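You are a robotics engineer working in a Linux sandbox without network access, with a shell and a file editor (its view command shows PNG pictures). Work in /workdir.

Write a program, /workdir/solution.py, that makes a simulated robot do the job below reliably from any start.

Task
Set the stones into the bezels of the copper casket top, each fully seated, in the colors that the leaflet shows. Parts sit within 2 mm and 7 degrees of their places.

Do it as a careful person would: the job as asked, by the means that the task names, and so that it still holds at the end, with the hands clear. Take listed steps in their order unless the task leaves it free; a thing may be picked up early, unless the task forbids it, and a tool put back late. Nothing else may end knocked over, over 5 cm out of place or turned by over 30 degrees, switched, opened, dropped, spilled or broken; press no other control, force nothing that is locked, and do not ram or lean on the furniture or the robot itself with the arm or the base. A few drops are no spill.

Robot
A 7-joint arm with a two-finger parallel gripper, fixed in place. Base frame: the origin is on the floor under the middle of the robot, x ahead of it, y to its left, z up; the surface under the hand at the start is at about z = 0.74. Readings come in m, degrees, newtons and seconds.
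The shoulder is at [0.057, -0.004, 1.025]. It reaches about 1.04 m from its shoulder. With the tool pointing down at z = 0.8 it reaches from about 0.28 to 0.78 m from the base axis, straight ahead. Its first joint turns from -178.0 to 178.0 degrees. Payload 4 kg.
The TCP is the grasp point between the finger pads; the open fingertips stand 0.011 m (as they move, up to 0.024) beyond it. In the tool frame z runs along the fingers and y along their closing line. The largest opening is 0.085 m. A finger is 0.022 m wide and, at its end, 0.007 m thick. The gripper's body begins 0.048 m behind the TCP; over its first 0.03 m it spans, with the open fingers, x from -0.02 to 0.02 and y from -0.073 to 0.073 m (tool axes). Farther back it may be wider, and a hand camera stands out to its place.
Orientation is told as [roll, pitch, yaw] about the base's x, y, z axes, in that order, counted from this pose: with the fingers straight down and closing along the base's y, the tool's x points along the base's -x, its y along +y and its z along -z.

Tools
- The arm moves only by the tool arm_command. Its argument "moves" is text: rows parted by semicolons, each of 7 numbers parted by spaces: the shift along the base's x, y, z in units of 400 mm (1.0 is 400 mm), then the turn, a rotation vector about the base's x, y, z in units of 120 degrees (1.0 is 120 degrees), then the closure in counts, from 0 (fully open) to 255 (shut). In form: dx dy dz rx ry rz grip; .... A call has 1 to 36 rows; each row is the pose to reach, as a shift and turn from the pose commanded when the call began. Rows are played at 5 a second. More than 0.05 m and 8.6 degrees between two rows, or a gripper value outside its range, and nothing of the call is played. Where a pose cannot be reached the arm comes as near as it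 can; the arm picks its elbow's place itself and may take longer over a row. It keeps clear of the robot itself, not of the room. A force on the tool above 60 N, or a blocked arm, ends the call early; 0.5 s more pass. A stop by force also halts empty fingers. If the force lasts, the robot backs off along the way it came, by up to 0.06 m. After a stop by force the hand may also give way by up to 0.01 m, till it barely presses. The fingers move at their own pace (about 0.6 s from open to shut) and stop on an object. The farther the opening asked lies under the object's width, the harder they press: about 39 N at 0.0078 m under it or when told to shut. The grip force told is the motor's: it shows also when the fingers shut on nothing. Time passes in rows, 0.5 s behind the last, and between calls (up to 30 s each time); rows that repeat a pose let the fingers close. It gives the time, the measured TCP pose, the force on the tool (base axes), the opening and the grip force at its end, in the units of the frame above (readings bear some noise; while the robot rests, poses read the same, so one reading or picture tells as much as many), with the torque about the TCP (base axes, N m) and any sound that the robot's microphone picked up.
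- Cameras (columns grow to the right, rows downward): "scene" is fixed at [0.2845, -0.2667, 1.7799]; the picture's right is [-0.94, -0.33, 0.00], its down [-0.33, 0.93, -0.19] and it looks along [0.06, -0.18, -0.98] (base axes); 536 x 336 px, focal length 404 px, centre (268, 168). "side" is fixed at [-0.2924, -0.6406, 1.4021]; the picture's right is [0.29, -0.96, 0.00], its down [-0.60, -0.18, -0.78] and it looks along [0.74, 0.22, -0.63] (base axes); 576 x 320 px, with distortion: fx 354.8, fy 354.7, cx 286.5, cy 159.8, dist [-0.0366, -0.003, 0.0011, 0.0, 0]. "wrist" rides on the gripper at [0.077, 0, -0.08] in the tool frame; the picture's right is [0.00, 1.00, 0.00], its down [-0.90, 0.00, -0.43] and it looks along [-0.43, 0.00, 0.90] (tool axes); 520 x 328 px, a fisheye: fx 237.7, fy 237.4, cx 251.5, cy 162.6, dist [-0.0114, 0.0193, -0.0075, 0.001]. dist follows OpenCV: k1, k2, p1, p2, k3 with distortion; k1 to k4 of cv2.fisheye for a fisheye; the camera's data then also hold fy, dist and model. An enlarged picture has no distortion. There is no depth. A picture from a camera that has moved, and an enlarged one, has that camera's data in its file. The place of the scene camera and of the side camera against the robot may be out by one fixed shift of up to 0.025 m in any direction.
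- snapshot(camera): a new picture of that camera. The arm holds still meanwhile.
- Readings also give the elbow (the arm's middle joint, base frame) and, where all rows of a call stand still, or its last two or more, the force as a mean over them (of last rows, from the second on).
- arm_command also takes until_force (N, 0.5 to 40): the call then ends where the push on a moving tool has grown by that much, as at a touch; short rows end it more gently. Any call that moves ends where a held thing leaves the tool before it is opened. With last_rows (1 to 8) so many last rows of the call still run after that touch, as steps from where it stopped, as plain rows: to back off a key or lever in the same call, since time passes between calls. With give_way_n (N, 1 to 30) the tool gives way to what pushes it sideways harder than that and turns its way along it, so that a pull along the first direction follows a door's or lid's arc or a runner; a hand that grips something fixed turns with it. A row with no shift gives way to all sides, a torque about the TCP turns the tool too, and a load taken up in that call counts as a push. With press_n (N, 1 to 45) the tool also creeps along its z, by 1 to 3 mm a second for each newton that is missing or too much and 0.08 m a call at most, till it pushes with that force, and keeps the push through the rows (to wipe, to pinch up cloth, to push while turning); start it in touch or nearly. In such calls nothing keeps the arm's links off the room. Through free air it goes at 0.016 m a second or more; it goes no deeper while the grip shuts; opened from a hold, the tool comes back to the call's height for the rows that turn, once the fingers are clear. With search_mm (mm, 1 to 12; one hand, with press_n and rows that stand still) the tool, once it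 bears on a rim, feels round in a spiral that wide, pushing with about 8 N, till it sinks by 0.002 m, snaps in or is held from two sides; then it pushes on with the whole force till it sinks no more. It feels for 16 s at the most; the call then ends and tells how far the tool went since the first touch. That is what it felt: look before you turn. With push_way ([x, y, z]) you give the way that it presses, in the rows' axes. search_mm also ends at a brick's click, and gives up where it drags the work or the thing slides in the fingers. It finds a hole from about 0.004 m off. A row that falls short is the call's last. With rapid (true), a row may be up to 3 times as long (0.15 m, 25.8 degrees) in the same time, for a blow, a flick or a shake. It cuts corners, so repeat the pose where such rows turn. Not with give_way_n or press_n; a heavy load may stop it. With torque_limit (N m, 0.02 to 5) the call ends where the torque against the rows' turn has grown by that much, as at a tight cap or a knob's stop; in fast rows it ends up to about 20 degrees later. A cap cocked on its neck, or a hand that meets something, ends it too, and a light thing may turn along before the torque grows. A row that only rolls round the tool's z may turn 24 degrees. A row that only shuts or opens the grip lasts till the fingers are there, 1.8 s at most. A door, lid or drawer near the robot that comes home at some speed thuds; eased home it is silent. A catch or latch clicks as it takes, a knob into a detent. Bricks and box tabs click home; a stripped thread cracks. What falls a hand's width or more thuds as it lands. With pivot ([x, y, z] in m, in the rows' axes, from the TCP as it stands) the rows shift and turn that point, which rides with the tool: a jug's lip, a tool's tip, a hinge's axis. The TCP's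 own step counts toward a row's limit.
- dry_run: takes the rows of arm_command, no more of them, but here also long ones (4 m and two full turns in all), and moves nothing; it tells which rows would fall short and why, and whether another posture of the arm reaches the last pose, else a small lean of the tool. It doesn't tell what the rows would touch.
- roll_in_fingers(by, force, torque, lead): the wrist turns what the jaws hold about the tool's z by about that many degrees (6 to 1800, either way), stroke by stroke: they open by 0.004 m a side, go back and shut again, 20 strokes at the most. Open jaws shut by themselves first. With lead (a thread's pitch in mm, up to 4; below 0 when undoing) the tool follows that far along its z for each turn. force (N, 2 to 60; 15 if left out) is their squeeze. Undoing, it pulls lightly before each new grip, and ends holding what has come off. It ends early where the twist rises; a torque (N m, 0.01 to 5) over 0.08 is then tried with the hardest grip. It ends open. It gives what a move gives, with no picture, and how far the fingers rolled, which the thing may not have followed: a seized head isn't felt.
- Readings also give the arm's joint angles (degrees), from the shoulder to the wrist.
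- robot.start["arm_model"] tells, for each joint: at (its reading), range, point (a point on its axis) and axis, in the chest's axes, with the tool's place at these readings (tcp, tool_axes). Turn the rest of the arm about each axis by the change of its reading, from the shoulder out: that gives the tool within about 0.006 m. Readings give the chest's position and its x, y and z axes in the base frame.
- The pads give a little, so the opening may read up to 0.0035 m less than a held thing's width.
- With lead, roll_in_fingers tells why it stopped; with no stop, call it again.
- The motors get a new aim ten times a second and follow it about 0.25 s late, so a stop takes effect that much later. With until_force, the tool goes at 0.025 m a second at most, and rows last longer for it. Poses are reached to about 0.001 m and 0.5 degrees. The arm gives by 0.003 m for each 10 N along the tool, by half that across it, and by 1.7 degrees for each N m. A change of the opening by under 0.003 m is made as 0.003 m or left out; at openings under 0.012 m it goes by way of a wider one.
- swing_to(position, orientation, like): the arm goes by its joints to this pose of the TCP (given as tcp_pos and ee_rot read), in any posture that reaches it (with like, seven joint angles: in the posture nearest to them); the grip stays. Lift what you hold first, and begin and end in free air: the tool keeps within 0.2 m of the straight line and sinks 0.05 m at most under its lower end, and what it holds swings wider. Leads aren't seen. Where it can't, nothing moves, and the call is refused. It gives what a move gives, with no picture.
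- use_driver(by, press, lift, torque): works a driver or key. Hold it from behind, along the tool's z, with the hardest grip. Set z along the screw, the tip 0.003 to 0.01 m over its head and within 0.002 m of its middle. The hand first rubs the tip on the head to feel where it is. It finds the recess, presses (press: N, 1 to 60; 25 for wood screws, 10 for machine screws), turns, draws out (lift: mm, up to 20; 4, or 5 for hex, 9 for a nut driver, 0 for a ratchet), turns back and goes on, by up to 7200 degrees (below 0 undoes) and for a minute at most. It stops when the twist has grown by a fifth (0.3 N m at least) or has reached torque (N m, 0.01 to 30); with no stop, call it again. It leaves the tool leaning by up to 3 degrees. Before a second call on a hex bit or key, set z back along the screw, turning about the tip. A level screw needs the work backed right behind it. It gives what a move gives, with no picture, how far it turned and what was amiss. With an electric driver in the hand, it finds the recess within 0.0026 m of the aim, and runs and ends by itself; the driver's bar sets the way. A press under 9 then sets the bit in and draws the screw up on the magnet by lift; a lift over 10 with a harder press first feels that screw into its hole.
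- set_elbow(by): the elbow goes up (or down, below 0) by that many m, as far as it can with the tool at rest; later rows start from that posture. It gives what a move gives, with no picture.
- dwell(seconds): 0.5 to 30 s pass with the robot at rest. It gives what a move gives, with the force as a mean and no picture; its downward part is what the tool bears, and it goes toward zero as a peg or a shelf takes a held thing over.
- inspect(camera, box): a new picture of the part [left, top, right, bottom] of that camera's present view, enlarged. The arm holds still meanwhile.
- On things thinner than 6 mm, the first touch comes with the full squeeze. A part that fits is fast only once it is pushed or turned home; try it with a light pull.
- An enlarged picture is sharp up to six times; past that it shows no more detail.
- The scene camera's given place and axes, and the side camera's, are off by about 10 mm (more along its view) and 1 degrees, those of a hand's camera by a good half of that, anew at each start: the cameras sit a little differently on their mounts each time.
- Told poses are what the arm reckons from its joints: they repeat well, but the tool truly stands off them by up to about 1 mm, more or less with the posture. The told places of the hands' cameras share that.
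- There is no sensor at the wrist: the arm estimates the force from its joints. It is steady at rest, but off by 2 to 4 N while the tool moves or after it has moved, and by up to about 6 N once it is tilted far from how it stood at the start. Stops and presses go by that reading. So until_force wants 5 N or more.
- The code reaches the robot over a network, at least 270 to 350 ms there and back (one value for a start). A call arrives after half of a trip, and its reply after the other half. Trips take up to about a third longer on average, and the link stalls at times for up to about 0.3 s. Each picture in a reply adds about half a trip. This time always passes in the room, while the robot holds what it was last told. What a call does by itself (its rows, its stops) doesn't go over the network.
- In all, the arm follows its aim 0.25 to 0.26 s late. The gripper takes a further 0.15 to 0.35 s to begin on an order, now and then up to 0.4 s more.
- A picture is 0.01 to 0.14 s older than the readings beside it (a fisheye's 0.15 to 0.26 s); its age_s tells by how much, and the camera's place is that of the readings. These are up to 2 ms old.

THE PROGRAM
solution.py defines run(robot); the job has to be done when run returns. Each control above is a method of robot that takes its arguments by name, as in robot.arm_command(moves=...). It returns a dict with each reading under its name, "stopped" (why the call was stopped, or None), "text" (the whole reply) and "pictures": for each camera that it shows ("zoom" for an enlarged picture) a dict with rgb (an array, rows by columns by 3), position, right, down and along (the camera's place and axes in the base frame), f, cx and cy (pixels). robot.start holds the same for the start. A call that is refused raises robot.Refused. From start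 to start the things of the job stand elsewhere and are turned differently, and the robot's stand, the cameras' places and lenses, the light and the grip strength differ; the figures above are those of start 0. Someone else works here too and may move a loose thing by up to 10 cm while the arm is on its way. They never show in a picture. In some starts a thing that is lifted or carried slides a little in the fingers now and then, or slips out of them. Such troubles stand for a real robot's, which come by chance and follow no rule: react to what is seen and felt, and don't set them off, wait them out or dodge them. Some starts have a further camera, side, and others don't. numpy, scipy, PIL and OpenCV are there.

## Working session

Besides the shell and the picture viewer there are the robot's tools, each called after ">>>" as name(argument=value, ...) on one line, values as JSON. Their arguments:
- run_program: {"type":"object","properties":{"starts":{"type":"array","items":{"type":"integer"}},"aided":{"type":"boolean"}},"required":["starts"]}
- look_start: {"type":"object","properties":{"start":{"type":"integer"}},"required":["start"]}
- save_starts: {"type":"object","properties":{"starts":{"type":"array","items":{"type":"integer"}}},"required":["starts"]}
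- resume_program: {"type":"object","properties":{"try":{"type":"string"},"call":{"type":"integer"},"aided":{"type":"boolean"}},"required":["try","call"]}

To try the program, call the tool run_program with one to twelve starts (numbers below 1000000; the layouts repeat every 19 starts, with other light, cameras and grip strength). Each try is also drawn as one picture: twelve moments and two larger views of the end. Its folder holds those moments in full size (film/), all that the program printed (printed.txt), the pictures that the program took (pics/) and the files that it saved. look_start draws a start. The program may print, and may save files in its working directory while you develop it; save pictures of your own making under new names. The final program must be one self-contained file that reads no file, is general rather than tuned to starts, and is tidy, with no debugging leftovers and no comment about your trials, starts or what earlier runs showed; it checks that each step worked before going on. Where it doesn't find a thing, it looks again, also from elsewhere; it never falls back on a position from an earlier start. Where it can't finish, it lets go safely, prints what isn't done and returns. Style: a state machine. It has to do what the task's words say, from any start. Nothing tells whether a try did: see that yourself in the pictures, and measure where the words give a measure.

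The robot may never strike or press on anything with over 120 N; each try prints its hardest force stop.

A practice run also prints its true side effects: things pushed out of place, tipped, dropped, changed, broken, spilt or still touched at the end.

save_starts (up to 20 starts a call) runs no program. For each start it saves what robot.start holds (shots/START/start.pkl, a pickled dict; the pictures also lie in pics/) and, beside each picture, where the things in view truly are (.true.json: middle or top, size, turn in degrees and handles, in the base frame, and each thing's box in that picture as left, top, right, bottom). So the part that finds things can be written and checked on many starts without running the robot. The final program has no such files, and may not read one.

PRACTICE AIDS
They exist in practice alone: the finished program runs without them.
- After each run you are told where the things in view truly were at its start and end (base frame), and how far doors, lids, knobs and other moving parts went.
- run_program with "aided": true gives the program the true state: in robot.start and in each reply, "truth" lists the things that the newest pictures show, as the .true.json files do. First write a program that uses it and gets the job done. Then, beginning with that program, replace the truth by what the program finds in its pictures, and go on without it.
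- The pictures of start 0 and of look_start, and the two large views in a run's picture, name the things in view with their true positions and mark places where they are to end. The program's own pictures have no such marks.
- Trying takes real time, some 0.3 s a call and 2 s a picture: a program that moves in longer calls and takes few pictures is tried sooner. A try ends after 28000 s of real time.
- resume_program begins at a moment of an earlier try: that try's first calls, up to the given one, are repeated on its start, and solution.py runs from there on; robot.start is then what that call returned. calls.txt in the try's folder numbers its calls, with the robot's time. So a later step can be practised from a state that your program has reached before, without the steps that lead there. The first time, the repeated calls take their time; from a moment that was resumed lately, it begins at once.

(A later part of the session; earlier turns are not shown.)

```bash
cd /workdir && cat src/p5_plan.py
```

```text
# ---------------------------------------------------------------- planning

APPROACH = 0.035    # how far the hand stands off before it closes in on a stone
HOVER = 0.025       # how far over its seat a stone is held for a last look
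ALIGNED = np.cos(np.radians(1.0))


@dataclass(eq=False)
class Grasps:
    """Ways to hold a stone (or one of them), with the tool's poses in the stone's frame."""
    tool: Pose
    width: np.ndarray
    firm: np.ndarray      # the stone won't turn as the fingers shut
    square: np.ndarray    # held across its width and from above, as it goes into a bezel
    family: np.ndarray    # the same for grasps that differ only by a small shift
    cost: np.ndarray

    def __getitem__(self, index):
        return Grasps(*(values[index] for values in vars(self).values()))


@dataclass(eq=False)
class Plan:
    """A grasp, and where it takes the stone: into a bezel or, without one, onto the table."""
    grasp: Grasps
    goal: Pose
    bezel: Bezel
    cost: float


def pinches(shape, axis, down):
    """All grasps that close along an axis. Both directions are in the stone's frame."""
    reach = shape.skin @ axis
    contacts = [shape.skin[reach > reach.max() - 0.2 * MM], shape.skin[reach < reach.min() + 0.2 * MM]]
    across = np.abs(shape.holds @ axis).max() > ALIGNED or (shape is ROUND and abs(axis[2]) < 0.03)
    lengthwise, upended = abs(axis[0]) > ALIGNED and not across, abs(axis[2]) > ALIGNED
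    if upended:
        crown = max(contacts, key=lambda c: c[0, 2])
        contacts = [crown, crown * [1, 1, 0]]
    firm, width, middle = across or lengthwise or upended, np.ptp(reach), np.mean([c.mean(0) for c in contacts], axis=0)
    straight = -UP if across else down
    pitch, side, depth, shift = np.array(list(product(
        np.arange(-180, 180, 7.5), (1, -1), np.array([-1, 1, 2.5, 4, 6, 8]) * MM,
        np.array([-8, -5, -2.5, 0, 2.5, 5, 8]) * MM))).T
    z = turn(np.outer(pitch, axis)) @ unit(straight - axis * (straight @ axis))
    y = np.outer(side, axis)
    x = np.cross(y, z)
    # How much of each patch of contact lies well within its pad.
    margins = [np.minimum(PAD_HALF - np.abs(x @ (c - middle).T - shift[:, None]), depth[:, None] - z @ (c - middle).T)
               for c in contacts]
    hold = np.min([np.clip(margin / (2.5 * MM), 0, 1).mean(1) for margin in margins], axis=0)
    lean, askew = angle_between(z, down), abs(axis @ down)
    # Between its ends a stone is held only just; near that line it jumps out of the fingers.
    extra_width = max(width - 2 * shape.half[1], 0)
    risk = 2.5 if lengthwise else 0.0 if firm else 1.0 + extra_width / 0.006
    cost = (2 * (1 - hold) + lean / 90 + risk + np.abs(shift) / 0.02 + 6 * np.maximum(x @ down - 0.45, 0) + 3 * askew)
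    tool = Pose(np.stack([x, y, z], axis=-1), middle + z * (depth - tip_reach(width))[:, None] + x * shift[:, None])
    grasps = Grasps(tool, np.full(len(z), width), np.full(len(z), firm), across & (np.abs(pitch) < 16),
                    pitch * side + 1000 * side, cost)
    return grasps[(lean < 63) & (hold > (0.45 if lengthwise else 0.25)) & (askew < 0.62) & (firm or extra_width < 0.012)]


def drop_height(shape, tool, width, down):
    """How far the stone hangs over level ground that the fingers touch. down is in the stone's frame."""
    along = (down[..., None, :] @ tool.R)[..., 0, :]
    fingers = ((tool.p * down).sum(-1) + PAD_HALF * np.abs(along[..., 0])
               + (width / 2 + PAD_THICKNESS) * np.abs(along[..., 1]) + tip_reach(width) * along[..., 2])
    return fingers - shape.support(down)


def landing_cost(shape, down, down_before, firm):
    """What it costs to let a stone go with this side down: above all the regrasps still to come."""
    tilt, turned = angle_between(down, -UP), angle_between(down, down_before)
    fall = np.maximum(shape.support(down) - down @ shape.middle - shape.half[1], 0)
    cost = np.min([np.where(tilt < 43, 10 + tilt / 10, np.inf),
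                   np.where(np.abs(tilt - 90) < 22, 20 + np.abs(tilt - 90) / 5 + fall / 0.005, np.inf),
                   np.where(turned < 9, 30.0, np.inf)], axis=0)
    return np.where(firm | (turned < 27), cost, np.inf)


class Planner:
    """Plans in the scene as it is now, leaving out the stone that is to be moved."""
    # The tool's pitch and roll for letting a stone go, and how far the stone may then fall.
    RELEASES = np.array([(pitch, 0.0, 0.011) for pitch in np.arange(-60.0, 43.0, 3.75)]
                        + [(pitch, side * roll, drop) for pitch in (-15.0, -7.5, 0.0, 7.5, 15.0) for side in (1, -1)
                           for roll, drop in ((25.0, 0.006), (50.0, 0.0015))])

    def __init__(self, arm, scene, stone=None):
        self.arm, self.scene = arm, scene
        self.relief = scene.obstacles(but=stone)

    @cached_property
    def roomy(self):
        return self.relief.grown(0.01)

    @cached_property
    def margins(self):
        """The relief with ever smaller margins, and the cost of not keeping each."""
        return [(self.roomy, 0.4), (self.relief.grown(5 * MM), 1.0),
                (self.relief.grown(2.5 * MM), 2.5), (self.relief.grown(1 * MM), np.inf)]

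    def crowding(self, poses, points):
        """For each pose of these points: 0 with room to spare, infinite if they would touch something."""
        cost = np.zeros(len(poses.p))
        for first in range(0, len(cost), 400):
            placed = poses[first:first + 400].place(points)
            open_cases = np.arange(len(placed))
            for relief, price in self.margins:
                open_cases = open_cases[relief.gap(placed[open_cases]) < 0.9 * MM]
                cost[first + open_cases] = price
        return cost

    def effort(self, poses, width):
        """Strain and crowding of the hand around a stone of that width."""
        cost = 2 * self.arm.strain(poses)
        points = self.arm.bulk(width, width + PLAY)
        tips = points[points[:, 2] > points[:, 2].max() - 0.1 * MM]
        hopeful = np.isfinite(cost) & (self.relief.gap(poses.place(tips[::3])) > 0.9 * MM)
        cost[~hopeful] = np.inf
        cost[hopeful] += self.crowding(poses[hopeful], points)
        return cost

    def fits(self, pose, width):
        return np.isfinite(self.effort(Pose.stack([pose]), width)[0])

    # --- routes

    def route(self, start, goal, cargo=()):
        """Poses that take the hand up, over everything, and down to the goal; or None."""
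        points = np.vstack([self.arm.bulk(0.018, max(self.arm.opening, 0.05)), *cargo])
        tallest = self.scene.table + RIM_HEIGHT - BEZEL_DEPTH + STONE_HEIGHT

        def drawn_in(pose, by):
            radius = self.arm.radius(pose.p)
            return Pose(pose.R, self.arm.around(self.arm.azimuth(pose.p), min(radius, max(radius - by, 0.55)), pose.p[2]))

        for pull in (0.0, 0.08, 0.16, 0.3):
            stops = [start, drawn_in(start, pull), drawn_in(goal, pull), goal] if pull else [start, goal]
            path = Pose.stack([start] + [q for a, b in zip(stops, stops[1:]) for q in self.arm.arc(a, b)])
            placed = path.place(points)
            lack = 0.007 - np.minimum(self.roomy.gap(placed), placed[..., 2].min(-1) - tallest)
            cruise = (path.p[:, 2] + lack)[lack > 0].max(initial=-np.inf)
            path = path.raised(np.maximum(cruise - path.p[:, 2], 0))
            if lack.max() < 0.09 and np.isfinite(self.arm.strain(path[1:])).all():
                rise = self.arm.line(start, path[0], 0.02) + [path[0]] if cruise > start.p[2] + 2 * MM else []
                sink = [path[-1]] + self.arm.line(path[-1], goal, 0.02) if cruise > goal.p[2] else []
                return rise + list(path[1:]) + sink
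        return None

    def viewpoints(self, target, used=(), distance=0.18):
        """Poses from which the hand camera sees a stone clearly, best first: steeply from above,
        or else from a direction well apart from those used."""
        offset, pitch, dip = np.array(list(product(
            np.arange(-150.0, 151.0, 30.0), (-45.0, -35.0, -22.0, -10.0, 0.0, 12.0), (-24.0, -14.0, -4.0, 5.0)))).T
        poses = self.arm.viewpoint(target, tool_axes(self.arm.azimuth(target) + offset, pitch), distance, dip)
        eyes = poses.point(self.arm.camera.p)
        slant = angle_between(eyes - target, UP)
        cost = 2 * self.arm.strain(poses) + np.abs(offset - self.arm.spin(self.arm.pose)) / 150 + np.abs(pitch) / 60
        if len(used):
            apart = np.min([angle_between(eyes - target, eye - target) for eye in used], axis=0)
            cost += np.maximum(38 - apart, 0) / 8 + np.abs(slant - 38) / 12
        else:
            cost += np.maximum(slant - 6, 0) / 8
        foot = target + 8 * MM * level(np.arange(0.0, 360.0, 45.0)) - 6 * MM * UP
        sight_lines = foot[:, None] + (eyes[:, None, None] - foot[:, None]) * np.geomspace(0.02, 1, 24)[:, None]
        cost += 8 * (self.relief.gap(sight_lines) < 0).mean(1)
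        cost[self.roomy.gap(poses.place(self.arm.bulk(0.05, FULL_OPENING))) < 0.012] = np.inf
        return [poses[k] for k in np.argsort(cost)[:12] if np.isfinite(cost[k])]

    # --- taking a stone to its bezel, or to where it is easier to take

    def grasps(self, shape, pose):
        """All grasps that the hand can make on a stone where it lies."""
        down = -pose.R[2]
        first = unit(np.cross(UP, down)) if abs(down[2]) < 0.995 else np.array([0.0, 1.0, 0.0])
        axes, found = [], []
        for axis in chain(shape.holds, np.eye(3)[::2], turn(np.outer(np.arange(0.0, 180.0, 15.0), down)) @ first):
            if abs(axis @ down) < 0.62 and all(abs(axis @ other) < 0.995 for other in axes):
                axes.append(axis)
        for number, axis in enumerate(axes):
            grasps = pinches(shape, axis, down)
            if len(grasps.cost):
                grasps.cost += self.effort(pose @ grasps.tool, grasps.width[0])
                grasps.family += 10000 * number
                found.append(grasps[np.isfinite(grasps.cost)])
        return [grasps for grasps in found if len(grasps.cost)]

    def settings(self, shape, grasps, bezels):
        """Plans that take the stone straight into one of these bezels."""
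        plans = []
        for group in grasps:
            group = group[group.square]
            group = group[drop_height(shape, group.tool, group.width, -UP) < -BEZEL_DEPTH - 0.9 * MM]
            group = group[np.argsort(group.cost)[:6 if shape is ROUND else 24]]
            for bezel, angle in product(bezels if len(group.cost) else [], shape.turns[::2 if shape is ROUND else 1]):
                seat = self.scene.seat(bezel) @ flat_pose(0, 0, 0, angle)
                if self.relief.gap(seat.place(shape.vertices * [1, 1, 0])) < -BEZEL_DEPTH - 5 * MM:
                    continue
                hands = seat @ group.tool
                cost = group.cost + self.effort(hands, group.width[0]) + np.abs(self.arm.spin(hands)) / 400
                if np.isfinite(cost.min()):
                    plans.append(Plan(group[cost.argmin()], seat, bezel, cost.min()))
        return sorted(plans, key=lambda plan: plan.cost)

    def put_downs(self, shape, pose, grasps):
        """Plans that put the stone on a bare spot, turned as far toward upright as can be; best first."""
        pitch, roll, most_drop = self.RELEASES.T
        releases, down_before, options = tool_axes(0.0, pitch, roll), -pose.R[2], []
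        for group in grasps:
            down = np.swapaxes(group.tool.R @ -releases[:, 2].T, 1, 2)
            drop = np.maximum(drop_height(shape, group.tool[:, None], group.width[:, None], down), 0)
            # Let go from a rolled hand, a stone topples as it should only over the edge that it lay on.
            steady = (roll == 0) | (np.abs(wrap(heading(down) - heading(down_before))) < 9)
            cost = (group.cost[:, None] + landing_cost(shape, down, down_before, group.firm[:, None])
                    + np.where(steady & (drop < most_drop), drop / 0.004, np.inf)
                    + np.hypot(pitch, roll) / 90 + np.maximum(pitch - 30, 0) / 10)
            for family in np.unique(group.family):
                own = np.where(group.family[:, None] == family, cost, np.inf)
                k, release = np.unravel_index(own.argmin(), own.shape)
                if np.isfinite(own[k, release]):
                    options.append((own[k, release], group[k], releases[release]))
        options.sort(key=lambda option: option[0])
        for first in range(0, min(len(options), 60), 6):
            plans = [self._placed(shape, pose.p, *option) for option in options[first:first + 6]]
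            yield from sorted((plan for plan in plans if np.isfinite(plan.cost)), key=lambda plan: plan.cost)

    def _placed(self, shape, source, cost, grasp, release):
        """The best spot and heading for letting a stone go with the tool leaning as in release."""
        spots, room = self.scene.spots, self.scene.spot_room
        for thing in self.scene.things:
            room = np.minimum(room, np.linalg.norm((spots - thing.centre)[:, :2], axis=1) - 0.015)
        radius, away = self.arm.radius(spots), np.linalg.norm(spots - self.scene.casket.p, axis=1)
        usable = (room > 0.04) & (radius > 0.33) & (radius < 0.66) & (away < 0.5)
        if not usable.any():
            return Plan(grasp, None, None, np.inf)
        headings = np.arange(0.0, 360.0, 15.0)
        spots, room, away = (np.repeat(values[usable], len(headings), axis=0) for values in (spots, room, away))
        R = yaw(np.tile(headings, usable.sum())) @ release @ grasp.tool.R.T
        down, hand = -R[0, 2], grasp.tool.place(self.arm.bulk(grasp.width, grasp.width + PLAY))
        height = max(shape.support(down), (hand @ down).max()) + 1.1 * MM
        stones = Pose(R, (spots - R @ shape.middle) * [1, 1, 0] + UP * (self.scene.table + height))
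        hands, next_hands = stones @ grasp.tool, self._next_hands(shape, stones)
        merit = np.max if shape is TEARDROP and down[2] < -0.7 else np.min
        costs = np.maximum(0.09 - room, 0) * 25 + np.linalg.norm(spots - source, axis=1) + away
        rough = costs + 2 * self.arm.strain(hands) + 2 * merit([self.arm.strain(q) for q in next_hands], axis=0)
        best = np.argsort(rough)[:60]
        costs = (costs[best] + self.effort(hands[best], grasp.width)
                 + np.minimum(merit([self.effort(q[best], 0.02) for q in next_hands], axis=0), 12))
        return Plan(grasp, stones[best[costs.argmin()]], None, cost + costs.min())

    def _next_hands(self, shape, stones):
        """Where the hand would go to take these stones up again, once they have come to rest."""
        length, up = stones.R[..., 0], stones.R[..., 2]
        if abs(up[0, 2]) < 0.5:
            ways = [tool_axes(heading(up) + angle) for angle in (90, -90)]
        else:
            ways = [tool_axes(heading(length) + angle, 0.0 if up[0, 2] > 0 else -52.0) for angle in (0, 180)]
        middle = stones.point(shape.middle) * [1, 1, 0] + UP * (self.scene.table + 0.013)
        return [Pose(R, middle).backed(tip_reach(0.02) - 2 * MM) for R in ways]

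    def plans(self, shape, pose, bezels):
        """Everything that could be done with a stone, best first."""
        grasps = self.grasps(shape, pose)
        settings = self.settings(shape, grasps, bezels)
        yield from [plan for plan in settings if plan.cost < 9][:5]
        yield from self.put_downs(shape, pose, grasps)

    def whole_way(self, shape, pose, plan):
        """The poses of a plan, from where the hand is to where it lets go; or None."""
        grasp, release = pose @ plan.grasp.tool, plan.goal @ plan.grasp.tool
        cargo = [plan.grasp.tool.local(shape.vertices[::7])]
        there = self.route(self.arm.pose, grasp.backed(APPROACH))
        onward = self.route(grasp, release.raised(HOVER), cargo)
        if there is None or onward is None or not self.fits(grasp.backed(APPROACH), plan.grasp.width):
            return None
        return there + [grasp] * 2 + onward + [release] * 2
```

```bash
cd /workdir && cat src/p6_job.py
```

```text
# ---------------------------------------------------------------- the job

ROUGH_TABLE_HEIGHT = 0.74
LOOKING_OPENING = 0.06
SEATED_DEPTH = 1.3 * MM      # the largest errors of depth and of outline that a seated stone shows
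SEATED_OUTLINE = 1.1 * MM


class GiveUp(Exception):
    """The job can't be finished."""


class Job:
    """A state machine: each state is a method that returns the next state.

    find_casket > read_leaflet > calibrate > survey > feel_table > choose, then for each stone
    choose > look > plan > approach > grasp > carry > insert > release > choose,
    or, for one that lies badly, ... > grasp > put_down > look; at last inspect > park.
    """
    MOST_STATES, MOST_SETBACKS = 700, 5

    def __init__(self, robot):
        self.arm, self.scene = Arm(robot), Scene()
        self.sightings, self.table_felt = [], False
        self.stone = self.shape = self.stone_pose = self.intent = self.held = None
        self.setbacks, self.abandoned = [], []
        self.searches = self.inspections = self.insertions = 0

    def run(self):
        state = self.find_casket
        try:
            for _ in range(self.MOST_STATES):
                try:
                    state = state()
                except Slipped:
                    state = self.after_slip
                except (Blocked, self.arm.robot.Refused):
                    state = self.after_block
                if state is None:
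                    return
            raise GiveUp("too many attempts")
        except GiveUp as reason:
            print(f"Giving up: {reason}.")
        finally:
            self.park()

    # --- helpers

    def travel(self, goal, opening=None):
        """Goes over everything to a pose; False, without moving, if there is no way there."""
        arm = self.arm
        if self.scene.casket is None:
            poses = arm.arc(arm.pose, goal)
        else:
            cargo = [self.held.place(self.shape.vertices[::7])] if arm.holding else []
            poses = Planner(arm, self.scene).route(arm.pose, goal, cargo)
        if poses is None or (arm.strain(Pose.stack(poses)).max() > 0.1 and not arm.can_follow(poses)):
            return False
        if not arm.play(poses, opening):
            raise Blocked
        return True

    def overlook(self, azimuth, radius=0.55):
        """Takes the hand camera high over a place and gives that place; None if it is out of reach."""
        table = ROUGH_TABLE_HEIGHT if self.scene.casket is None else self.scene.table
        place = self.arm.around(azimuth, radius, table)
        pose = self.arm.viewpoint(place, tool_axes(azimuth, -25.0), 0.42)
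        return place if self.travel(pose, None if self.arm.holding else FULL_OPENING) else None

    def carried(self):
        """The held stone, if any, as a solid."""
        return [(self.arm.pose @ self.held).place(self.shape.vertices)] if self.arm.holding else []

    def open_bezels(self):
        """The empty bezels of the leaflet's earliest unfinished step."""
        empty = [b for b in self.scene.bezels if not b.filled and b not in self.abandoned]
        shape = min((b.shape for b in empty), key=ASSEMBLY_ORDER.index, default=None)
        return [b for b in empty if b.shape is shape]

    def setbacks_at(self, thing):
        return sum(np.linalg.norm(place - thing.centre) < 0.02 for place in self.setbacks)

    def setback(self):
        self.setbacks.append(self.stone.centre)
        return self.choose

    # --- getting to know the place

    def find_casket(self):
        view = View(self.arm.robot.start["pictures"]["scene"])
        plates = [view.hit(plate, ROUGH_TABLE_HEIGHT) for plate, _ in copper_plates(view, 8)]
        plates = [plate for plate in plates if 0.3 < self.arm.radius(plate.mean(0)) < 0.9]
        guess = max(plates, key=lambda plate: area_of(plate[:, :2]), default=self.arm.pose.p[None]).mean(0)
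        for radius, offset in product((0.55, 0.68), (0, -25, 25, -50, 50, -80, 80)):
            place = self.overlook(self.arm.azimuth(guess) + offset, radius)
            if place is not None:
                match = match_casket(self.arm.picture(place, 0.26), self.scene.bezels, place[2] + RIM_HEIGHT)
                if match:
                    self.scene.casket = match[0]
                    return self.read_leaflet
        raise GiveUp("the casket is not to be found")

    def read_leaflet(self):
        arm, scene = self.arm, self.scene
        azimuth, radius = arm.azimuth(scene.casket.p), arm.radius(scene.casket.p)
        for back, offset in product((0.06, 0.0), (0, -14, 14, -30, 30)):
            if self.overlook(azimuth + offset, radius - back) is None:
                continue
            wide = arm.picture(arm.around(azimuth + offset, radius + 0.12, scene.table), 0.36)
            panels = [wide.hit(centroid(plate), scene.table + 0.05) for plate, _ in
                      sorted(copper_plates(wide, 4), key=lambda found: -area_of(found[0]))]
            for panel in [p for p in panels if np.linalg.norm(p - scene.casket.p) > 0.15][:3]:
                close = arm.picture(panel, 0.09)
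                readings = (read_panel(close, plate, scene.bezels) for plate, _ in copper_plates(close))
                colours = next(filter(None, readings), None)
                scene.leaflet = leaflet_foot(wide, panel, scene.table, scene.casket.p) if colours else None
                if scene.leaflet is not None:
                    for bezel, colour in zip(scene.bezels, colours):
                        bezel.colour = colour
                    return self.calibrate
        raise GiveUp("the leaflet can't be read")

    def calibrate(self):
        """Finds how the hand camera really sits by looking at the casket from several sides."""
        arm, scene = self.arm, self.scene
        sides = [(0, -20), (70, 15), (120, -10), (-90, -20), (-90, 15), (-130, 0), (0, 5), (90, -25), (-45, -10)]
        for offset, pitch in sides:
            R = tool_axes(arm.azimuth(scene.casket.p) + offset, pitch)
            if len(self.sightings) < 5 and self.travel(arm.viewpoint(scene.casket.p, R, 0.3, -8.0)):
                view = arm.picture(scene.casket.p, 0.16)
                match = match_casket(view, scene.bezels, scene.casket.p[2])
                if match:
                    self.sightings.append((view, match[1]))
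                    scene.casket = match[0]
        if len(self.sightings) >= 3:
            mount, casket, misfit = calibrate(self.sightings, scene.casket, 0.01)
            if misfit < 0.7 * MM:
                arm.mount, scene.casket = mount, casket
                return self.survey
        self.sightings, self.searches = [], self.searches + 1
        if self.searches > 2:
            raise GiveUp("the views of the casket don't agree")
        return self.find_casket

    def survey(self):
        """Maps the table from above; each fruitless search makes the next one wider."""
        arm, scene = self.arm, self.scene
        azimuth = arm.azimuth(scene.casket.p)
        span = 40 + 20 * min(self.searches, 2)
        offsets = np.arange(-span, span + 1, 20) * (1 if arm.azimuth(arm.pose.p) < azimuth else -1)
        views = []
        for radius, offset in product([0.55, 0.7][:1 + (self.searches > 1)], offsets):
            place = self.overlook(azimuth + offset, radius)
            if place is not None:
                views.append(arm.picture(place, 0.3))
        for view in views:
            match = match_casket(view, scene.bezels, scene.casket.p[2])
            if match and np.abs(match[0].place(CASKET_OUTLINE) - scene.casket.place(CASKET_OUTLINE)).max() > 0.012:
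                scene.casket = match[0]
        scene.map_table(views)
        scene.things = []
        for view in views:
            scene.observe(view)
        arm.lift_elbow()
        return self.choose if self.table_felt else self.feel_table

    def feel_table(self):
        """Touches a bare spot with the fingertips, which tells its height better than the camera does."""
        arm, scene = self.arm, self.scene
        self.table_felt = True
        handy = np.abs(arm.radius(scene.spots) - 0.52) + 0.2 * np.linalg.norm(scene.spots - arm.pose.p, axis=1)
        for spot in scene.spots[np.argsort(handy - np.minimum(scene.spot_room, 0.08))[:3]]:
            touch = Pose(tool_axes(arm.azimuth(spot)), np.r_[spot[:2], scene.table + tip_reach(0)])
            if self.travel(touch.raised(0.01), 0.0) and arm.feel(touch.raised(-0.008), 1.0 * MM, 6.0):
                error = arm.pose.p[2] - touch.p[2] + PAD_GIVE
                if abs(error) < 5 * MM:
                    seen_before = calibrate(self.sightings, scene.casket, 0.01)[1]
                    arm.mount = calibrate(self.sightings, seen_before.raised(error), 0.1 * MM)[0]
                    scene.casket = scene.casket.raised(error)
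                    break
        return self.choose

    def refind_casket(self):
        """Looks at the whole casket again, after it was not where it had been."""
        arm, scene = self.arm, self.scene
        for offset in (0, -20, 20):
            place = self.overlook(arm.azimuth(scene.casket.p) + offset, arm.radius(scene.casket.p) - 0.06)
            match = place is not None and match_casket(arm.picture(place, 0.28), scene.bezels, scene.casket.p[2])
            if match:
                scene.casket = match[0]
                scene.track(arm.picture(scene.casket.p, 0.16), self.carried())
                return self.carry if arm.holding else self.survey
        return self.put_down if arm.holding else self.survey

    # --- taking a stone

    def choose(self):
        scene, bezels = self.scene, self.open_bezels()
        if not bezels:
            return self.inspect
        usable = [t for t in scene.things if t.colour and self.setbacks_at(t) < self.MOST_SETBACKS]
        wanted = [t for t in usable if t.colour in {b.colour for b in bezels}]
        if not wanted:
            self.searches += 1
            if self.searches <= 3:
                return self.survey
            self.abandoned += bezels
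            self.searches = 0
            return self.choose
        self.stone = min(wanted, key=lambda t: self.setbacks_at(t) + np.linalg.norm(t.centre - self.arm.pose.p))
        # A stone that lies on the casket goes first, and so does one that hems in the chosen stone.
        in_the_way = [t for t in usable if scene.on_casket(t.centre) or (
            self.setbacks_at(self.stone) >= 2 and np.linalg.norm(t.centre - self.stone.centre) < 0.06)]
        self.stone = min(in_the_way + [self.stone], key=self.setbacks_at)
        self.shape = next((b.shape for b in bezels + scene.bezels if b.colour == self.stone.colour), None)
        if self.shape is None:
            self.stone.colour = ""
            return self.choose
        return self.look

    def look(self):
        """Finds the stone's pose from two or more sides."""
        arm, scene, stone = self.arm, self.scene, self.stone
        eyes, outlines, best, lead = [], [], None, 0.0
        for _ in range(5):
            expected = stone.centre
            if not any(self.travel(pose, LOOKING_OPENING)
                       for pose in Planner(arm, scene, stone).viewpoints(expected, eyes)):
                break
            view = arm.picture(expected, 0.055)
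            eyes.append(view.pose.p)
            scene.observe(view)
            if stone not in scene.things:
                self.setback()
                return self.survey
            seen = silhouette(view, stone.colour, stone.centre, 0.015, scene.look_alikes(stone))
            if seen is None:
                continue
            trials = [scene.resting_fit(stone, self.shape, [seen, other]) for other in outlines[-2:]]
            outlines.append(seen)
            if len(outlines) > 2:
                trials.append(scene.resting_fit(stone, self.shape, outlines[-3:]))
            if trials:
                best, lead = max(trials, key=lambda trial: min(trial[1], 1.0) - trial[0].cost / 2)
                if best.cost < 2.5 and lead > 0.6:
                    break
        if best is None or best.cost > 6:
            return self.setback()
        self.stone_pose = best.pose
        return self.plan

    def plan(self):
        arm, scene = self.arm, self.scene
        bezels = [b for b in self.open_bezels() if b.colour == self.stone.colour]
        planner = Planner(arm, scene, self.stone)
        passed_over = self.setbacks_at(self.stone) // 2
        for plan in planner.plans(self.shape, self.stone_pose, bezels):
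            poses = planner.whole_way(self.shape, self.stone_pose, plan)
            if poses is not None and arm.can_follow(poses):
                passed_over -= 1
                if passed_over < 0:
                    self.intent = plan
                    return self.approach
        return self.setback()

    def approach(self):
        """Goes to just short of the stone and makes sure that it still lies as it did."""
        arm, scene, grasp = self.arm, self.scene, self.intent.grasp
        if not self.travel((self.stone_pose @ grasp.tool).backed(APPROACH), grasp.width + PLAY):
            return self.setback()
        middle = self.stone_pose.point(self.shape.middle)
        view = arm.picture(middle, 0.05)
        scene.observe(view)
        seen = silhouette(view, self.stone.colour, middle, 0.012, scene.look_alikes(self.stone))
        if seen is None:
            self.setback()
            return self.survey
        fit = StoneFitter(self.shape, [seen]).adjust(self.stone_pose, (0.8, 0.8, 0.15), (0.3, 0.3, 2))
        excess = seen.excess(self.stone_pose.place(self.shape.vertices))
        if fit.cost < 3 and np.abs(excess).max() < 3.5 * MM:
            self.stone_pose = fit.pose
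        elif excess.max() > 2 * MM or np.median(np.abs(excess)) > 1.2 * MM:
            return self.setback()
        return self.grasp

    def grasp(self):
        arm, grasp = self.arm, self.intent.grasp
        goal = self.stone_pose @ grasp.tool
        arm.move(goal.backed(APPROACH - 0.01))
        arm.feel(goal, 5 * MM)
        if np.linalg.norm(arm.pose.p - goal.p) < 2.5 * MM:
            arm.grip(0.0)
            off = arm.width - grasp.width
            if arm.width > 0.012 and (-3.5 * MM < off < 2 * MM or not grasp.firm):
                arm.holding, self.held, self.insertions = True, arm.pose.inverse() @ self.stone_pose, 0
                self.scene.things = [t for t in self.scene.things if t is not self.stone]
                return self.carry if self.intent.bezel else self.put_down
            arm.grip(grasp.width + PLAY)
        arm.move(arm.pose.backed(APPROACH))
        return self.setback()

    def put_down(self):
        """Puts the held stone on a bare spot: as planned or, failing that, wherever it can go."""
        arm, scene = self.arm, self.scene
        held = replace(self.intent.grasp, tool=self.held.inverse())
        others = Planner(arm, scene).put_downs(self.shape, arm.pose @ self.held, [held[None]])
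        for plan in chain([] if self.intent.bezel else [self.intent], others):
            goal, spot = plan.goal @ plan.grasp.tool, plan.goal.point(self.shape.middle)
            if not self.travel(goal.raised(HOVER)):
                continue
            scene.observe(arm.picture(spot, 0.07), self.carried())
            if any(np.linalg.norm(t.centre - spot) < 0.04 for t in scene.things):
                continue
            arm.move(goal.raised(0.01))
            arm.feel(goal, 2 * MM, 6.0)
            arm.grip(arm.width + 2 * PLAY)
            arm.move(arm.pose.raised(0.03))
            spot[2] = scene.table + STONE_HEIGHT / 2
            self.stone = Thing(self.stone.colour, spot, spot + 0.022 * level(np.arange(0.0, 360.0, 30.0)), 0.02)
            scene.things.append(self.stone)
            return self.choose
        raise GiveUp("there is no room to put a stone down")

    # --- setting it

    def seat_goal(self):
        """The tool's pose with the held stone seated, turned whichever alike way is nearest to the plan."""
        seats = self.scene.seat(self.intent.bezel) @ Pose(yaw(self.shape.turns), np.zeros((len(self.shape.turns), 3)))
        planned = self.intent.goal.R @ self.intent.grasp.tool.R
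        goals = seats @ self.held.inverse()
        if self.shape is ROUND:
            up = self.held.R[:, 2]
            R = turn(swing(planned @ up, UP)) @ planned
            return Pose(R, seats.p[0] - R @ self.held.p)
        return goals[(goals.R * planned).sum((1, 2)).argmax()]

    def carry(self):
        goal = self.seat_goal()
        if not Planner(self.arm, self.scene).fits(goal.raised(1.5 * MM), self.arm.width) or not self.travel(goal.raised(HOVER)):
            return self.put_down
        return self.aim

    def aim(self):
        """Measures the stone in the fingers and the bezel in one picture."""
        arm, scene = self.arm, self.scene
        expected = arm.pose @ self.held
        view = arm.picture((expected.p + scene.seat(self.intent.bezel).p) / 2 + UP * 0.008, 0.055)
        seen = silhouette(view, self.stone.colour, expected.point(self.shape.middle), 0.015, scene.look_alikes(self.stone))
        if seen is None:
            return self.put_down
        fitter = StoneFitter(self.shape, [seen])
        fit = fitter.adjust(expected, (3, 1.5, 0.3), (0.3, 0.5, 6), arm.pose.R)
        if fit.cost > 2:
            loose = fitter.adjust(expected, (3, 1.5, 2), (0.5, 8, 10), arm.pose.R)
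            fit = loose if loose.cost < 0.6 * fit.cost else fit
        if fit.cost > 5 or np.linalg.norm(fit.pose.p - expected.p) > 0.012:
            return self.put_down
        self.held = arm.pose.inverse() @ fit.pose
        if scene.track(view, self.carried()) is None:
            self.insertions += 1
            return self.refind_casket if self.insertions < 3 else self.put_down
        scene.observe(view, self.carried())
        goal = self.seat_goal()
        if any(np.linalg.norm(t.centre - scene.seat(self.intent.bezel).p) < 0.03 for t in scene.things):
            return self.put_down
        return self.insert if angle_between(goal.R[:, 2], -UP) < 30 else self.put_down

    def insert(self):
        arm, goal = self.arm, self.seat_goal()
        arm.move(goal.raised(BEZEL_DEPTH + 0.008), 0.006)
        arm.feel(goal.raised(-0.006), 1.25 * MM, 10.0)
        left = arm.pose.p[2] - goal.p[2]
        if abs(left) < SEATED_DEPTH:
            return self.release
        seat = self.scene.seat(self.intent.bezel)
        if self.scene.seat_error(arm.picture(seat.p + UP * 0.008, 0.04), self.intent.bezel) < 0.7 * SEATED_OUTLINE:
            return self.release
        self.insertions += 1
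        arm.move(arm.pose.raised(0.012), 0.004)
        # Stopped higher than the rim, or lower than the seat, the stone must have slid in the fingers.
        self.held = self.held.shifted(arm.pose.R[2] * (np.clip(left, 0, BEZEL_DEPTH) - left))
        return self.aim if self.insertions < 3 else self.put_down

    def release(self):
        """Lets go, and looks whether the stone sits in its bezel."""
        arm, scene, bezel = self.arm, self.scene, self.intent.bezel
        arm.grip(arm.width + PLAY)
        bezel.filled, self.searches = True, 0
        arm.move(arm.pose.raised(APPROACH))
        view = arm.picture(scene.seat(bezel).point(self.shape.middle), 0.06)
        scene.track(view)
        bezel.filled = scene.seat_error(view, bezel) < SEATED_OUTLINE
        scene.observe(view)
        return self.choose

    # --- mishaps and the end

    def after_slip(self):
        self.arm.grip(max(self.arm.width, 0.03))
        return self.survey

    def after_block(self):
        arm = self.arm
        arm.play(arm.line(arm.pose, arm.pose.raised(0.04), 0.01))
        arm.lift_elbow()
        if not all(b.colour for b in self.scene.bezels):
            return self.find_casket
        if arm.mount is ORIGIN:
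            return self.calibrate
        if self.stone is not None:
            self.setback()
        return self.put_down if arm.holding else self.survey

    def inspect(self):
        """Looks at every stone once more, at a slant, and reopens the bezels where one doesn't sit."""
        arm, scene = self.arm, self.scene
        self.inspections += 1
        faulty = []
        for along in (-0.085, 0.0, 0.085):
            middle = scene.casket.point(np.array([along, 0.0, 0.016]))
            doubted = [b for b in scene.bezels if b.filled and abs(b.pose.p[0] - along) < 0.045]
            eyes = [middle + UP]
            while doubted and len(eyes) < 3:
                poses = Planner(arm, scene).viewpoints(middle, eyes, distance=0.22)
                if not any(self.travel(pose, FULL_OPENING) for pose in poses):
                    break
                view = arm.picture(middle, 0.1)
                eyes.append(view.pose.p)
                if scene.track(view) is None and self.inspections < 3:
                    return self.refind_casket
                doubted = [b for b in doubted if scene.seat_error(view, b) > SEATED_OUTLINE]
            faulty += doubted if len(eyes) > 1 else []
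        for bezel in faulty:
            bezel.filled = False
        return self.survey if faulty and self.inspections < 4 else None

    def park(self):
        """Lets go of whatever is held close over the table, takes the hand away and reports what is left."""
        arm, scene = self.arm, self.scene
        try:
            if arm.holding:
                arm.feel(arm.pose.raised(scene.table - arm.pose.p[2]), 3 * MM, 6.0)
                arm.grip(arm.width + PLAY)
            if scene.casket is not None and self.overlook(arm.azimuth(scene.casket.p), 0.5) is None:
                arm.move(arm.pose.raised(0.1))
        except (Blocked, Slipped, arm.robot.Refused):
            print("The hand could not be taken all the way clear.")
        for bezel in scene.bezels:
            if not bezel.filled:
                print(f"Not done: no {bezel.colour} stone is seated in a {bezel.shape.name} bezel.")


def run(robot):
    Job(robot).run()
```

```bash
cd /workdir && cat src/dev.py t2.py tl.py mkres.py; cat replay.py an.py
```

```text
import pickle as _pickle, time as _time, traceback as _tb
class Recorder:
    def __init__(self, robot):
        self._r, self.start, self.Refused, self.log = robot, robot.start, robot.Refused, [('start', {}, robot.start)]
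        self.t, self.truth = 0, robot.start.get('truth', [])
    def __getattr__(self, name):
        f = getattr(self._r, name)
        def call(**kw):
            try: r = f(**kw)
            except self.Refused as e:
                self.log.append((name, kw, str(e))); _say('   REFUSED', name, e); raise
            self.t = r.get('t', self.t); self.truth = r.get('truth', self.truth)
            if name == 'dry_run' and 'would fall short' in r: _say('   dry:', r['text'][:230])
            if name == 'arm_command' and ((r['stopped'] and 'as much as was asked' not in r['stopped']) or 'out of reach' in r['text']): _say('   STOP', r['stopped'], [v for k, v in r.items() if 'reach' in k])
            self.log.append((name, kw, r)); return r
        return call
    def save(self):
        _pickle.dump(self.log, open('rec.pkl', 'wb'))
_LOG = []; _LIMIT = 1500
def _say(*a): _LOG.append(' '.join(str(x) for x in a))
def _lean(Q): return angle_between(Q.R[:, 2], -UP) * (-1 if Q.R[2, 0] > 0 else 1)
def _truth(job, X):
    T = [t for t in job.arm.robot.truth if 'cabochon' in t['name'] and 'board' not in t['name']]
    if not T: return ''
    t = min(T, key=lambda t: np.linalg.norm(t['centre'] - X)); return 'T[%s d%s yaw %.0f tilt %d]' % (t['name'][:3], ((X - t['centre']) * 1000).round(1), t['yaw'], t['tilt'])
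def _wrap(name):
    f = getattr(Job, name)
    def g(self, *a):
        n0 = len(self.arm.robot.log); held0 = self.held
        if self.arm.robot.t > _LIMIT: raise GiveUp('dev time limit')
        try: nxt = f(self, *a)
        except Exception as e:
            _say('%d %.0f %s EXC %r' % (n0, self.arm.robot.t, name, e)); raise
        a, sc = self.arm, self.scene; x = ''
        if name in ('calibrate', 'feel_table') and sc.casket is not None: x = 'mount %s %s casket %s %.1f table %.1f' % (a.mount.p * 1000, turn_vector(a.mount.R), sc.casket.p * 1000, heading(sc.casket.R[:, 0]), sc.table * 1000)
        if name == 'read_leaflet': x = '%s %s' % (''.join(b.colour[:1] for b in sc.bezels), (sc.leaflet * 1000).round().tolist())
        if name == 'survey': x = '%s boards %d spots %d' % (''.join(sorted(t.colour[:1] or '-' for t in sc.things)), len(sc.boards), len(sc.spots))
        if name == 'choose' and nxt == self.look: x = '%s %s r%.2f setbacks %d' % (self.stone.colour, (self.stone.centre * 1000).round(), a.radius(self.stone.centre), self.setbacks_at(self.stone))
        if name in ('look', 'approach') and nxt in (self.plan, self.grasp):
            P = self.stone_pose; X = P.point(self.shape.middle); x = 'tilt %.0f yaw %.1f %s %s' % (angle_between(P.R[:, 2], UP), heading(P.R[:, 0]), (X * 1000).round(1), _truth(self, X))
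        if name == 'plan' and nxt == self.approach:
            p = self.intent; G = self.stone_pose @ p.grasp.tool; H = p.goal @ p.grasp.tool
            x = 'c%.1f w%.0f firm %d pick %.0f/%.0f -> %s %.0f/%.0f tilt %.0f drop %.1f' % (p.cost, p.grasp.width * 1000, p.grasp.firm, _lean(G), a.spin(G), 'bezel%d' % sc.bezels.index(p.bezel) if p.bezel else 'PUT', _lean(H), a.spin(H), angle_between(p.goal.R[:, 2], UP), (p.goal.place(self.shape.vertices)[:, 2].min() - sc.table) * 1000)
        if name == 'grasp': x = 'w %.1f f %.0f' % (a.width * 1000, a.reading['grasp_force'])
        if name == 'aim': x = 'dheld %s %s casket %s %.1f' % (((self.held.p - held0.p) * 1000).round(1), turn_vector(self.held.R @ held0.R.T).round(1), (sc.casket.p[:2] * 1000).round(1), heading(sc.casket.R[:, 0]))
        if name == 'insert': x = 'err %s F %s' % (((a.pose.p - self.seat_goal().p) * 1000).round(1), a.reading['ft_force'])
        if name == 'release': x = 'filled %s %s' % (self.intent.bezel.filled, _truth(self, sc.seat(self.intent.bezel).point(self.shape.middle)))
        notes = ' '.join(_NOTES); _NOTES.clear()
        if x or notes or name not in ('carry', 'choose'): _say('%d %.0f %s>%s %s %s' % (n0, a.robot.t, name, getattr(nxt, '__name__', nxt), x, notes))
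        return nxt
    g.__name__ = name; setattr(Job, name, g)
for _n in 'find_casket read_leaflet calibrate survey feel_table refind_casket choose look plan approach grasp put_down carry aim insert release after_slip after_block inspect'.split(): _wrap(_n)
_NOTES = []
def _note(cls, name, fmt):
    f = getattr(cls, name)
    def g(*a, **k):
        r = f(*a, **k); s = fmt(r, a)
        if s: _NOTES.append(s)
        return r
    setattr(cls, name, g)
_note(Scene, 'resting_fit', lambda r, a: 'fit(%.2f,%.2f)' % (r[0].cost, r[1]))
_note(Scene, 'seat_error', lambda r, a: 'se%.2f' % (r * 1000))
_note(Scene, 'track', lambda r, a: 'NOTRACK' if r is None else '')
_note(StoneFitter, 'adjust', lambda r, a: 'adj%.2f' % r.cost if len(a[0].linear[0]) == 6 else '')

_run = run
def run(robot):
    np.set_printoptions(suppress=True, linewidth=200, precision=2)
    rec = Recorder(robot); t0 = _time.process_time()
    try: _run(rec)
    except Exception: _say(_tb.format_exc()); print('CRASH'); raise
    finally:
        _say('cpu %.0f' % (_time.process_time() - t0)); rec.save(); open('log.txt', 'w').write('\n'.join(_LOG) + '\n')
exec(open('tl.py').read())
SH={'yellow':ROUND,'purple':TEARDROP,'green':LEAF,'red':SQUARE,'blue':SQUARE}
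def scene_of(s):
    L=load(f'007_start{s}'); a=Arm(Fake(L[0][2])); a.mount=Pose(turn(MOUNT[s][1]),np.array(MOUNT[s][0])*MM); V=[]
    for r in L:
        if r[0]=='arm_command': a.reading=r[2]
        if r[0]=='inspect': v=View(r[2]['pictures']['zoom'],a.mount); v.hand=v.cover(a.solids(),2); V.append(v)
    sc=Scene(); sc.casket=match_casket(V[0],sc.bezels,0.7658)[0]
    for v in (V[0],V[5]):
        for pl,holes in copper_plates(v,8):
            c=read_panel(v,pl,sc.bezels)
            if c and sc.leaflet is None:
                sc.leaflet=leaflet_foot(v,v.hit(centroid(pl),0.8),sc.table,sc.casket.p)
                for b,x in zip(sc.bezels,c): b.colour=x
    sc.map_table(V[:5])
    for v in V[:5]: sc.observe(v)
    return a,sc,truths(L)
def rest(sh,g,ang,xy,z):
    R=yaw(ang)@turn(swing(g,-UP)); P=Pose(R,np.r_[xy,0.]); P=P.shifted(-R@sh.middle*[1,1,0]); return P.raised(z-P.place(sh.vertices)[:,2].min())
def settle(sh,P,z):
    g=-P.R[2]; c=np.vstack([-UP,UP,sh.flanks,[.719,0,.695],[-.719,0,.695],[0,.719,.695],[0,-.719,.695]][:(None if sh is SQUARE else 3)]); n=c[np.argmax(c@g)]
    R=turn(swing(P.R@n,-UP))@P.R; Q=Pose(R,P.point(sh.middle)-R@sh.middle); return Q.raised(z-Q.place(sh.vertices)[:,2].min())
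def solve(a,sc,th,sh,P,show=True):
    out=[]
    for step in range(5):
        t=time.time(); pl=Planner(a,sc,th); got=None
        for n,p in enumerate(pl.plans(sh,P,[b for b in sc.bezels if b.colour==th.colour])):
            if pl.whole_way(sh,P,p) is not None: got=p; break
        if got is None: out.append('NONE'); break
        G=P@got.grasp.tool; H=got.goal@got.grasp.tool
        sg=lambda Q: angle_between(Q.R[:,2],-UP)*(-1 if Q.R[2,0]>0 else 1)
        out.append('[%d %.1fs c%.1f w%.0f pick %.0f/%.0f %s]'%(n,time.time()-t,got.cost,got.grasp.width*1000,sg(G),a.spin(G),'SET' if got.bezel else 'put %.0f/%.0f r%.2f tilt %.0f drop %.1f'%(sg(H),a.spin(H),a.radius(H.p),angle_between(got.goal.R[:,2],UP),(got.goal.place(sh.vertices)[:,2].min()-sc.table)*1000)))
        if got.bezel: break
        P=settle(sh,got.goal,sc.table)
    return out
if __name__=='__main__':
  for s in (13,):
    a,sc,T=scene_of(s)
    for th in sc.things:
        if not th.colour: continue
        t=min(T,key=lambda t:np.linalg.norm(t['centre']-th.centre)); sh=SH[th.colour]; z=0.749 if t['centre'][2]>0.755 else 0.74
        g={0:-UP,90:sh.flanks[0],180:UP,134:np.array([0,.719,.695])}.get(t['tilt'],-UP)
        print(s,th.colour,'r%.2f'%a.radius(th.centre),t['tilt'],*solve(a,sc,th,sh,rest(sh,g,t['yaw'],t['centre'][:2],z)))
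import pickle,glob,json,sys,time
src=''.join(open(f).read() for f in sorted(glob.glob('/workdir/src/p[0-9]_*.py')))
open('/tmp/sol.py','w').write(src); exec(compile(src,'/tmp/sol.py','exec'))
np.set_printoptions(suppress=True,precision=3,linewidth=200)
class Fake:
    def __init__(s,start): s.start=start
def load(d):
    L=pickle.load(open(f'/workdir/runs/{d}/rec.pkl','rb')); return L
def truths(L):
    seen={}
    for r in L:
        if isinstance(r[2],dict):
            for t in r[2].get('truth',[]): seen[tuple(t['centre'])]=t
    return list(seen.values())
def save(ims,cols,out='/workdir/v/a.png',scale=1):
    h=max(i.shape[0] for i in ims); w=max(i.shape[1] for i in ims); rows=-(-len(ims)//cols)
    M=np.zeros((rows*h,cols*w,3),np.uint8)
    for k,i in enumerate(ims):
        if i.ndim==2: i=np.dstack([i]*3)
        M[k//cols*h:k//cols*h+i.shape[0],k%cols*w:k%cols*w+i.shape[1]]=i
    if scale!=1: M=cv2.resize(M,None,fx=scale,fy=scale,interpolation=cv2.INTER_AREA)
    cv2.imwrite(out,M[...,::-1])
MOUNT={0:([1.67,-.23,12.53],[.07,.42,-.04]),4:([2.87,-4.19,-6.63],[-.06,-.14,-.06]),13:([-.82,4.76,6.73],[.06,.19,-.08]),16:([-.21,4.85,-2.91],[.22,.02,0])}
SH={'yellow':ROUND,'purple':TEARDROP,'green':LEAF,'red':SQUARE,'blue':SQUARE}
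def cases(run,*kinds):
    start,C=pickle.load(open(f'/workdir/cases/{run}.pkl','rb'))
    for c in C:
        if kinds and c['kind'] not in kinds: continue
        j=Job(Fake(start)); a,sc=j.arm,j.scene; a.reading=c['reading']; a.mount=Pose(*c['mount']); sc.casket=c['casket'] and Pose(*c['casket'])
        for b,(col,f) in zip(sc.bezels,c['bez']): b.colour,b.filled=col,f
        sc.boards,sc.leaflet=c['boards'],c['leaflet']; sc.things=[Thing(*t) for t in c['things']]; sc.spots,sc.spot_room=c['spots']
        j.stone=sc.things[c['stone']] if c['stone'] is not None else Thing(c['colour'],np.zeros(3),None,0); j.shape=SH.get(c['colour'])
        j.held=c['held'] and Pose(*c['held']); a.holding=j.held is not None; j.stone_pose=c['stone_pose'] and Pose(*c['stone_pose'])
        v=View(c['pic'],a.mount); v.hand=v.cover(a.solids(),2)
        yield c,j,v
def bright(v): return np.uint8(255*(v.rgb/255.)**0.6)
def draw(im,v,pts,col=(0,255,0),k=1):
    h=hull_of(v.project(pts)); cv2.polylines(im,[np.int32(((h+.5)*k-.5)*16)],True,col,1,cv2.LINE_AA,4)
def near_truth(c,X):
    T=[t for t in c['truth'] if 'cabochon' in t['name'] and 'board' not in t['name']]
    return min(T,key=lambda t:np.linalg.norm(t['centre']-X)) if T else None
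def contour(im,v,col,k=2):
    cs,_=cv2.findContours(np.uint8(cv2.resize(v.score(COLOURS[col]),None,fx=k,fy=k)>0),cv2.RETR_EXTERNAL,cv2.CHAIN_APPROX_NONE); cv2.drawContours(im,cs,-1,(255,0,255),1)
def crop(im,v,X,k,w,h):
    x,y=(v.project(X)*k).astype(int); im=np.pad(im,((h,h),(w,w),(0,0))); return im[y+h-h//2:y+h+h//2,x+w-w//2:x+w+w//2]
def planes(im,v,s,k=2,col=(255,0,255)):
    """draws the tangent lines' polygon corners"""
    n=s.normals@v.pose.R; a=n[:,:2]/np.linalg.norm(n[:,:2],axis=1,keepdims=True); e=-n[:,2]/np.linalg.norm(n[:,:2],axis=1)
    for i in range(len(n)):
        j=(i+1)%len(n); h=(i-1)%len(n); pts=[]
        for m in (h,j):
            if angle_between(a[i],a[m])<7: pts.append(np.linalg.solve(a[[i,m]],e[[i,m]])*v.f+v.centre)
        if len(pts)==2: cv2.polylines(im,[np.int32(((np.array(pts)+.5)*k-.5)*16)],False,col,1,cv2.LINE_AA,4)
"""python3 mkres.py RUN CALL EXPFILE : solution.py = dev build + state restored at CALL + experiment(job)"""
import sys,pickle,base64,zlib,glob,numpy as np
run,n,exp=sys.argv[1],int(sys.argv[2]),sys.argv[3]
start,C=pickle.load(open(f'/workdir/cases/{run}.pkl','rb'))
c=dict([c for c in C if c['n']<=n][-1]); c.pop('pic'); c.pop('truth')
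w=dict(start['pictures']['wrist']); w['rgb']=np.zeros_like(w['rgb'])
s={k:v for k,v in start.items() if k not in('pictures','truth')}; s['pictures']={'wrist':w}
blob=base64.b64encode(zlib.compress(pickle.dumps((s,c),protocol=4))).decode()
src=''.join(open(f).read() for f in sorted(glob.glob('src/p[0-9]_*.py')))+open('src/dev.py').read()
src+='''
import base64 as _b, zlib as _z
def _run(rec):
    s,c=_pickle.loads(_z.decompress(_b.b64decode(%r)))
    now=rec.start; rec.start=s; j=Job(rec); a,sc=j.arm,j.scene
    a.reading=now if 'tcp_pos' in now else c['reading']; a.commanded=a.pose; a.opening=a.width; a.mount=Pose(*c['mount']); sc.casket=Pose(*c['casket']); j.table_felt=True
    for b,(col,f) in zip(sc.bezels,c['bez']): b.colour,b.filled=col,f
    sc.boards,sc.leaflet=c['boards'],c['leaflet']; sc.things=[Thing(*t) for t in c['things']]; sc.spots,sc.spot_room=c['spots']
    j.stone=sc.things[c['stone']] if c['stone'] is not None else None
    j.shape={'yellow':ROUND,'purple':TEARDROP,'green':LEAF,'red':SQUARE,'blue':SQUARE}.get(c['colour'])
    global _LIMIT; _LIMIT=1e9
    experiment(j)
'''%blob+open(exp).read()
open('solution.py','w').write(src); compile(src,'s','exec'); print('state at',c['n'],c['kind'],c['colour'])
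"""python3 replay.py RUN : replays a recorded run with its own solution.py, dumps cases to cases/RUN.pkl"""
import sys,pickle,copy,os
run_dir=sys.argv[1]
src=open(f'/workdir/runs/{run_dir}/solution.py').read().split('import pickle as _pickle')[0]
exec(compile(src,'sol','exec'))
L=pickle.load(open(f'/workdir/runs/{run_dir}/rec.pkl','rb'))
class End(BaseException): pass
class R:
    class Refused(Exception): pass
    def __init__(s): s.start=L[0][2]; s.n=0; s.truth=s.start.get('truth',[]); s.pic=None
    def __getattr__(s,name):
        def f(**k):
            s.n+=1
            if s.n>=len(L): raise End
            assert L[s.n][0]==name,(s.n,name,L[s.n][0])
            r=L[s.n][2]
            if isinstance(r,str): raise s.Refused(r)
            s.truth=r.get('truth',s.truth)
            if name=='inspect': s.pic=r['pictures']['zoom']
            return r
        return f
robot=R(); job=Job(robot); C=[]
P=lambda q: None if q is None else (q.R.copy(),q.p.copy())
def state():
    sc=job.scene
    return dict(n=robot.n,reading={k:v for k,v in job.arm.reading.items() if k not in('pictures','truth')},mount=P(job.arm.mount),casket=P(sc.casket),bez=[(b.colour,b.filled) for b in sc.bezels],boards=copy.deepcopy(sc.boards),leaflet=sc.leaflet,
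      things=[(t.colour,t.centre,t.outline,t.doubt) for t in sc.things],stone=next((k for k,t in enumerate(sc.things) if t is job.stone),None),colour=job.stone and job.stone.colour,held=P(job.held) if job.arm.holding else None,stone_pose=P(job.stone_pose),
      bezel=sc.bezels.index(job.intent.bezel) if job.intent and job.intent.bezel else None,truth=robot.truth,spots=(sc.spots,sc.spot_room))
pic0=Arm.picture
def picture(self,t,h):
    v=pic0(self,t,h); C.append(dict(state(),kind=sys._getframe(1).f_code.co_name,pic=robot.pic)); return v
Arm.picture=picture
Job.park=lambda s:None
try: job.run()
except End: pass
os.makedirs('/workdir/cases',exist_ok=True)
pickle.dump((L[0][2],C),open(f'/workdir/cases/{run_dir}.pkl','wb')); print(len(C),'cases')
import sys,re,glob
for d in sys.argv[1:]:
  for f in sorted(glob.glob(f'/workdir/runs/{d}*/log.txt')):
    print('==',f.split('/')[-2]); L=open(f).read().split('\n'); se=[];adj=[];left=[];lead=[]
    for l in L:
        l=re.sub(r' +',' ',l); ok=False
        m=re.match(r'\d+ \d+ (\w+)>(\w+)',l)
        if m:
            k=m[1]+'>'+m[2]
            if k=='choose>look': ok='setbacks 0' in l; cur=l.split('look ')[1]
            elif k=='look>plan':
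                t=re.search(r'plan tilt (\d+)',l); T=re.search(r'tilt (\d+)\]',l); fs=re.findall(r'fit\(([\d.]+),([\d.inf-]+)\)',l)
                ok=int(t[1])<3 and len(fs)<=4 and (not T or int(T[1])<3)
                l=re.sub(r'(fit\(\S+ ?)+','%d fits, best lead %s'%(len(fs),max(fs,key=lambda x:min(float(x[1]),1)-float(x[0])/2)),l)+' '+cur.split()[0]
            elif k=='plan>approach': ok='bezel' in l and float(re.search(r' c([\d.]+)',l)[1])<4
            elif k in('approach>grasp',): a=re.findall(r'adj([\d.]+)',l); ok=float(a[0])<2
            elif k in('grasp>carry','grasp>put_down','put_down>choose','find_casket>read_leaflet','feel_table>choose','calibrate>survey','choose>inspect'): ok=True
            elif k=='read_leaflet>calibrate': ok='ypppppggggbbrr' in l
            elif k=='survey>feel_table': ok='--bbggggppppprry boards 2' in l and '---' not in l
            elif k=='aim>insert':
                a=re.findall(r'adj([\d.]+)',l); dh=[float(x) for x in re.search(r'dheld \[(.*?)\]',l)[1].split()]; adj.append(float(a[0])); ok=float(a[0])<2 and max(map(abs,dh))<2.5
            elif k=='insert>release': e=float(re.search(r'err \[(.*?)\]',l)[1].split()[2]); left.append(e); ok=abs(e)<1.1
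            elif k=='release>choose': s=float(re.search(r'se([\d.inf-]+)',l.split('filled')[1].replace('False',''))[1]); se.append(s); ok='True' in l and s<0.8 and 'NOTRACK' not in l
            elif k=='inspect>None': s=[float(x) for x in re.findall(r' se([\d.inf-]+)',l)]; l='%s n %d max %s'%(l[:22],len(s),sorted(s)[-3:])
        if not ok and l.strip(): print(l[:200])
    print('se max %.2f adj max %.2f left %.1f..%.1f'%(max(se,default=0),max(adj,default=0),min(left,default=0),max(left,default=0)))
```

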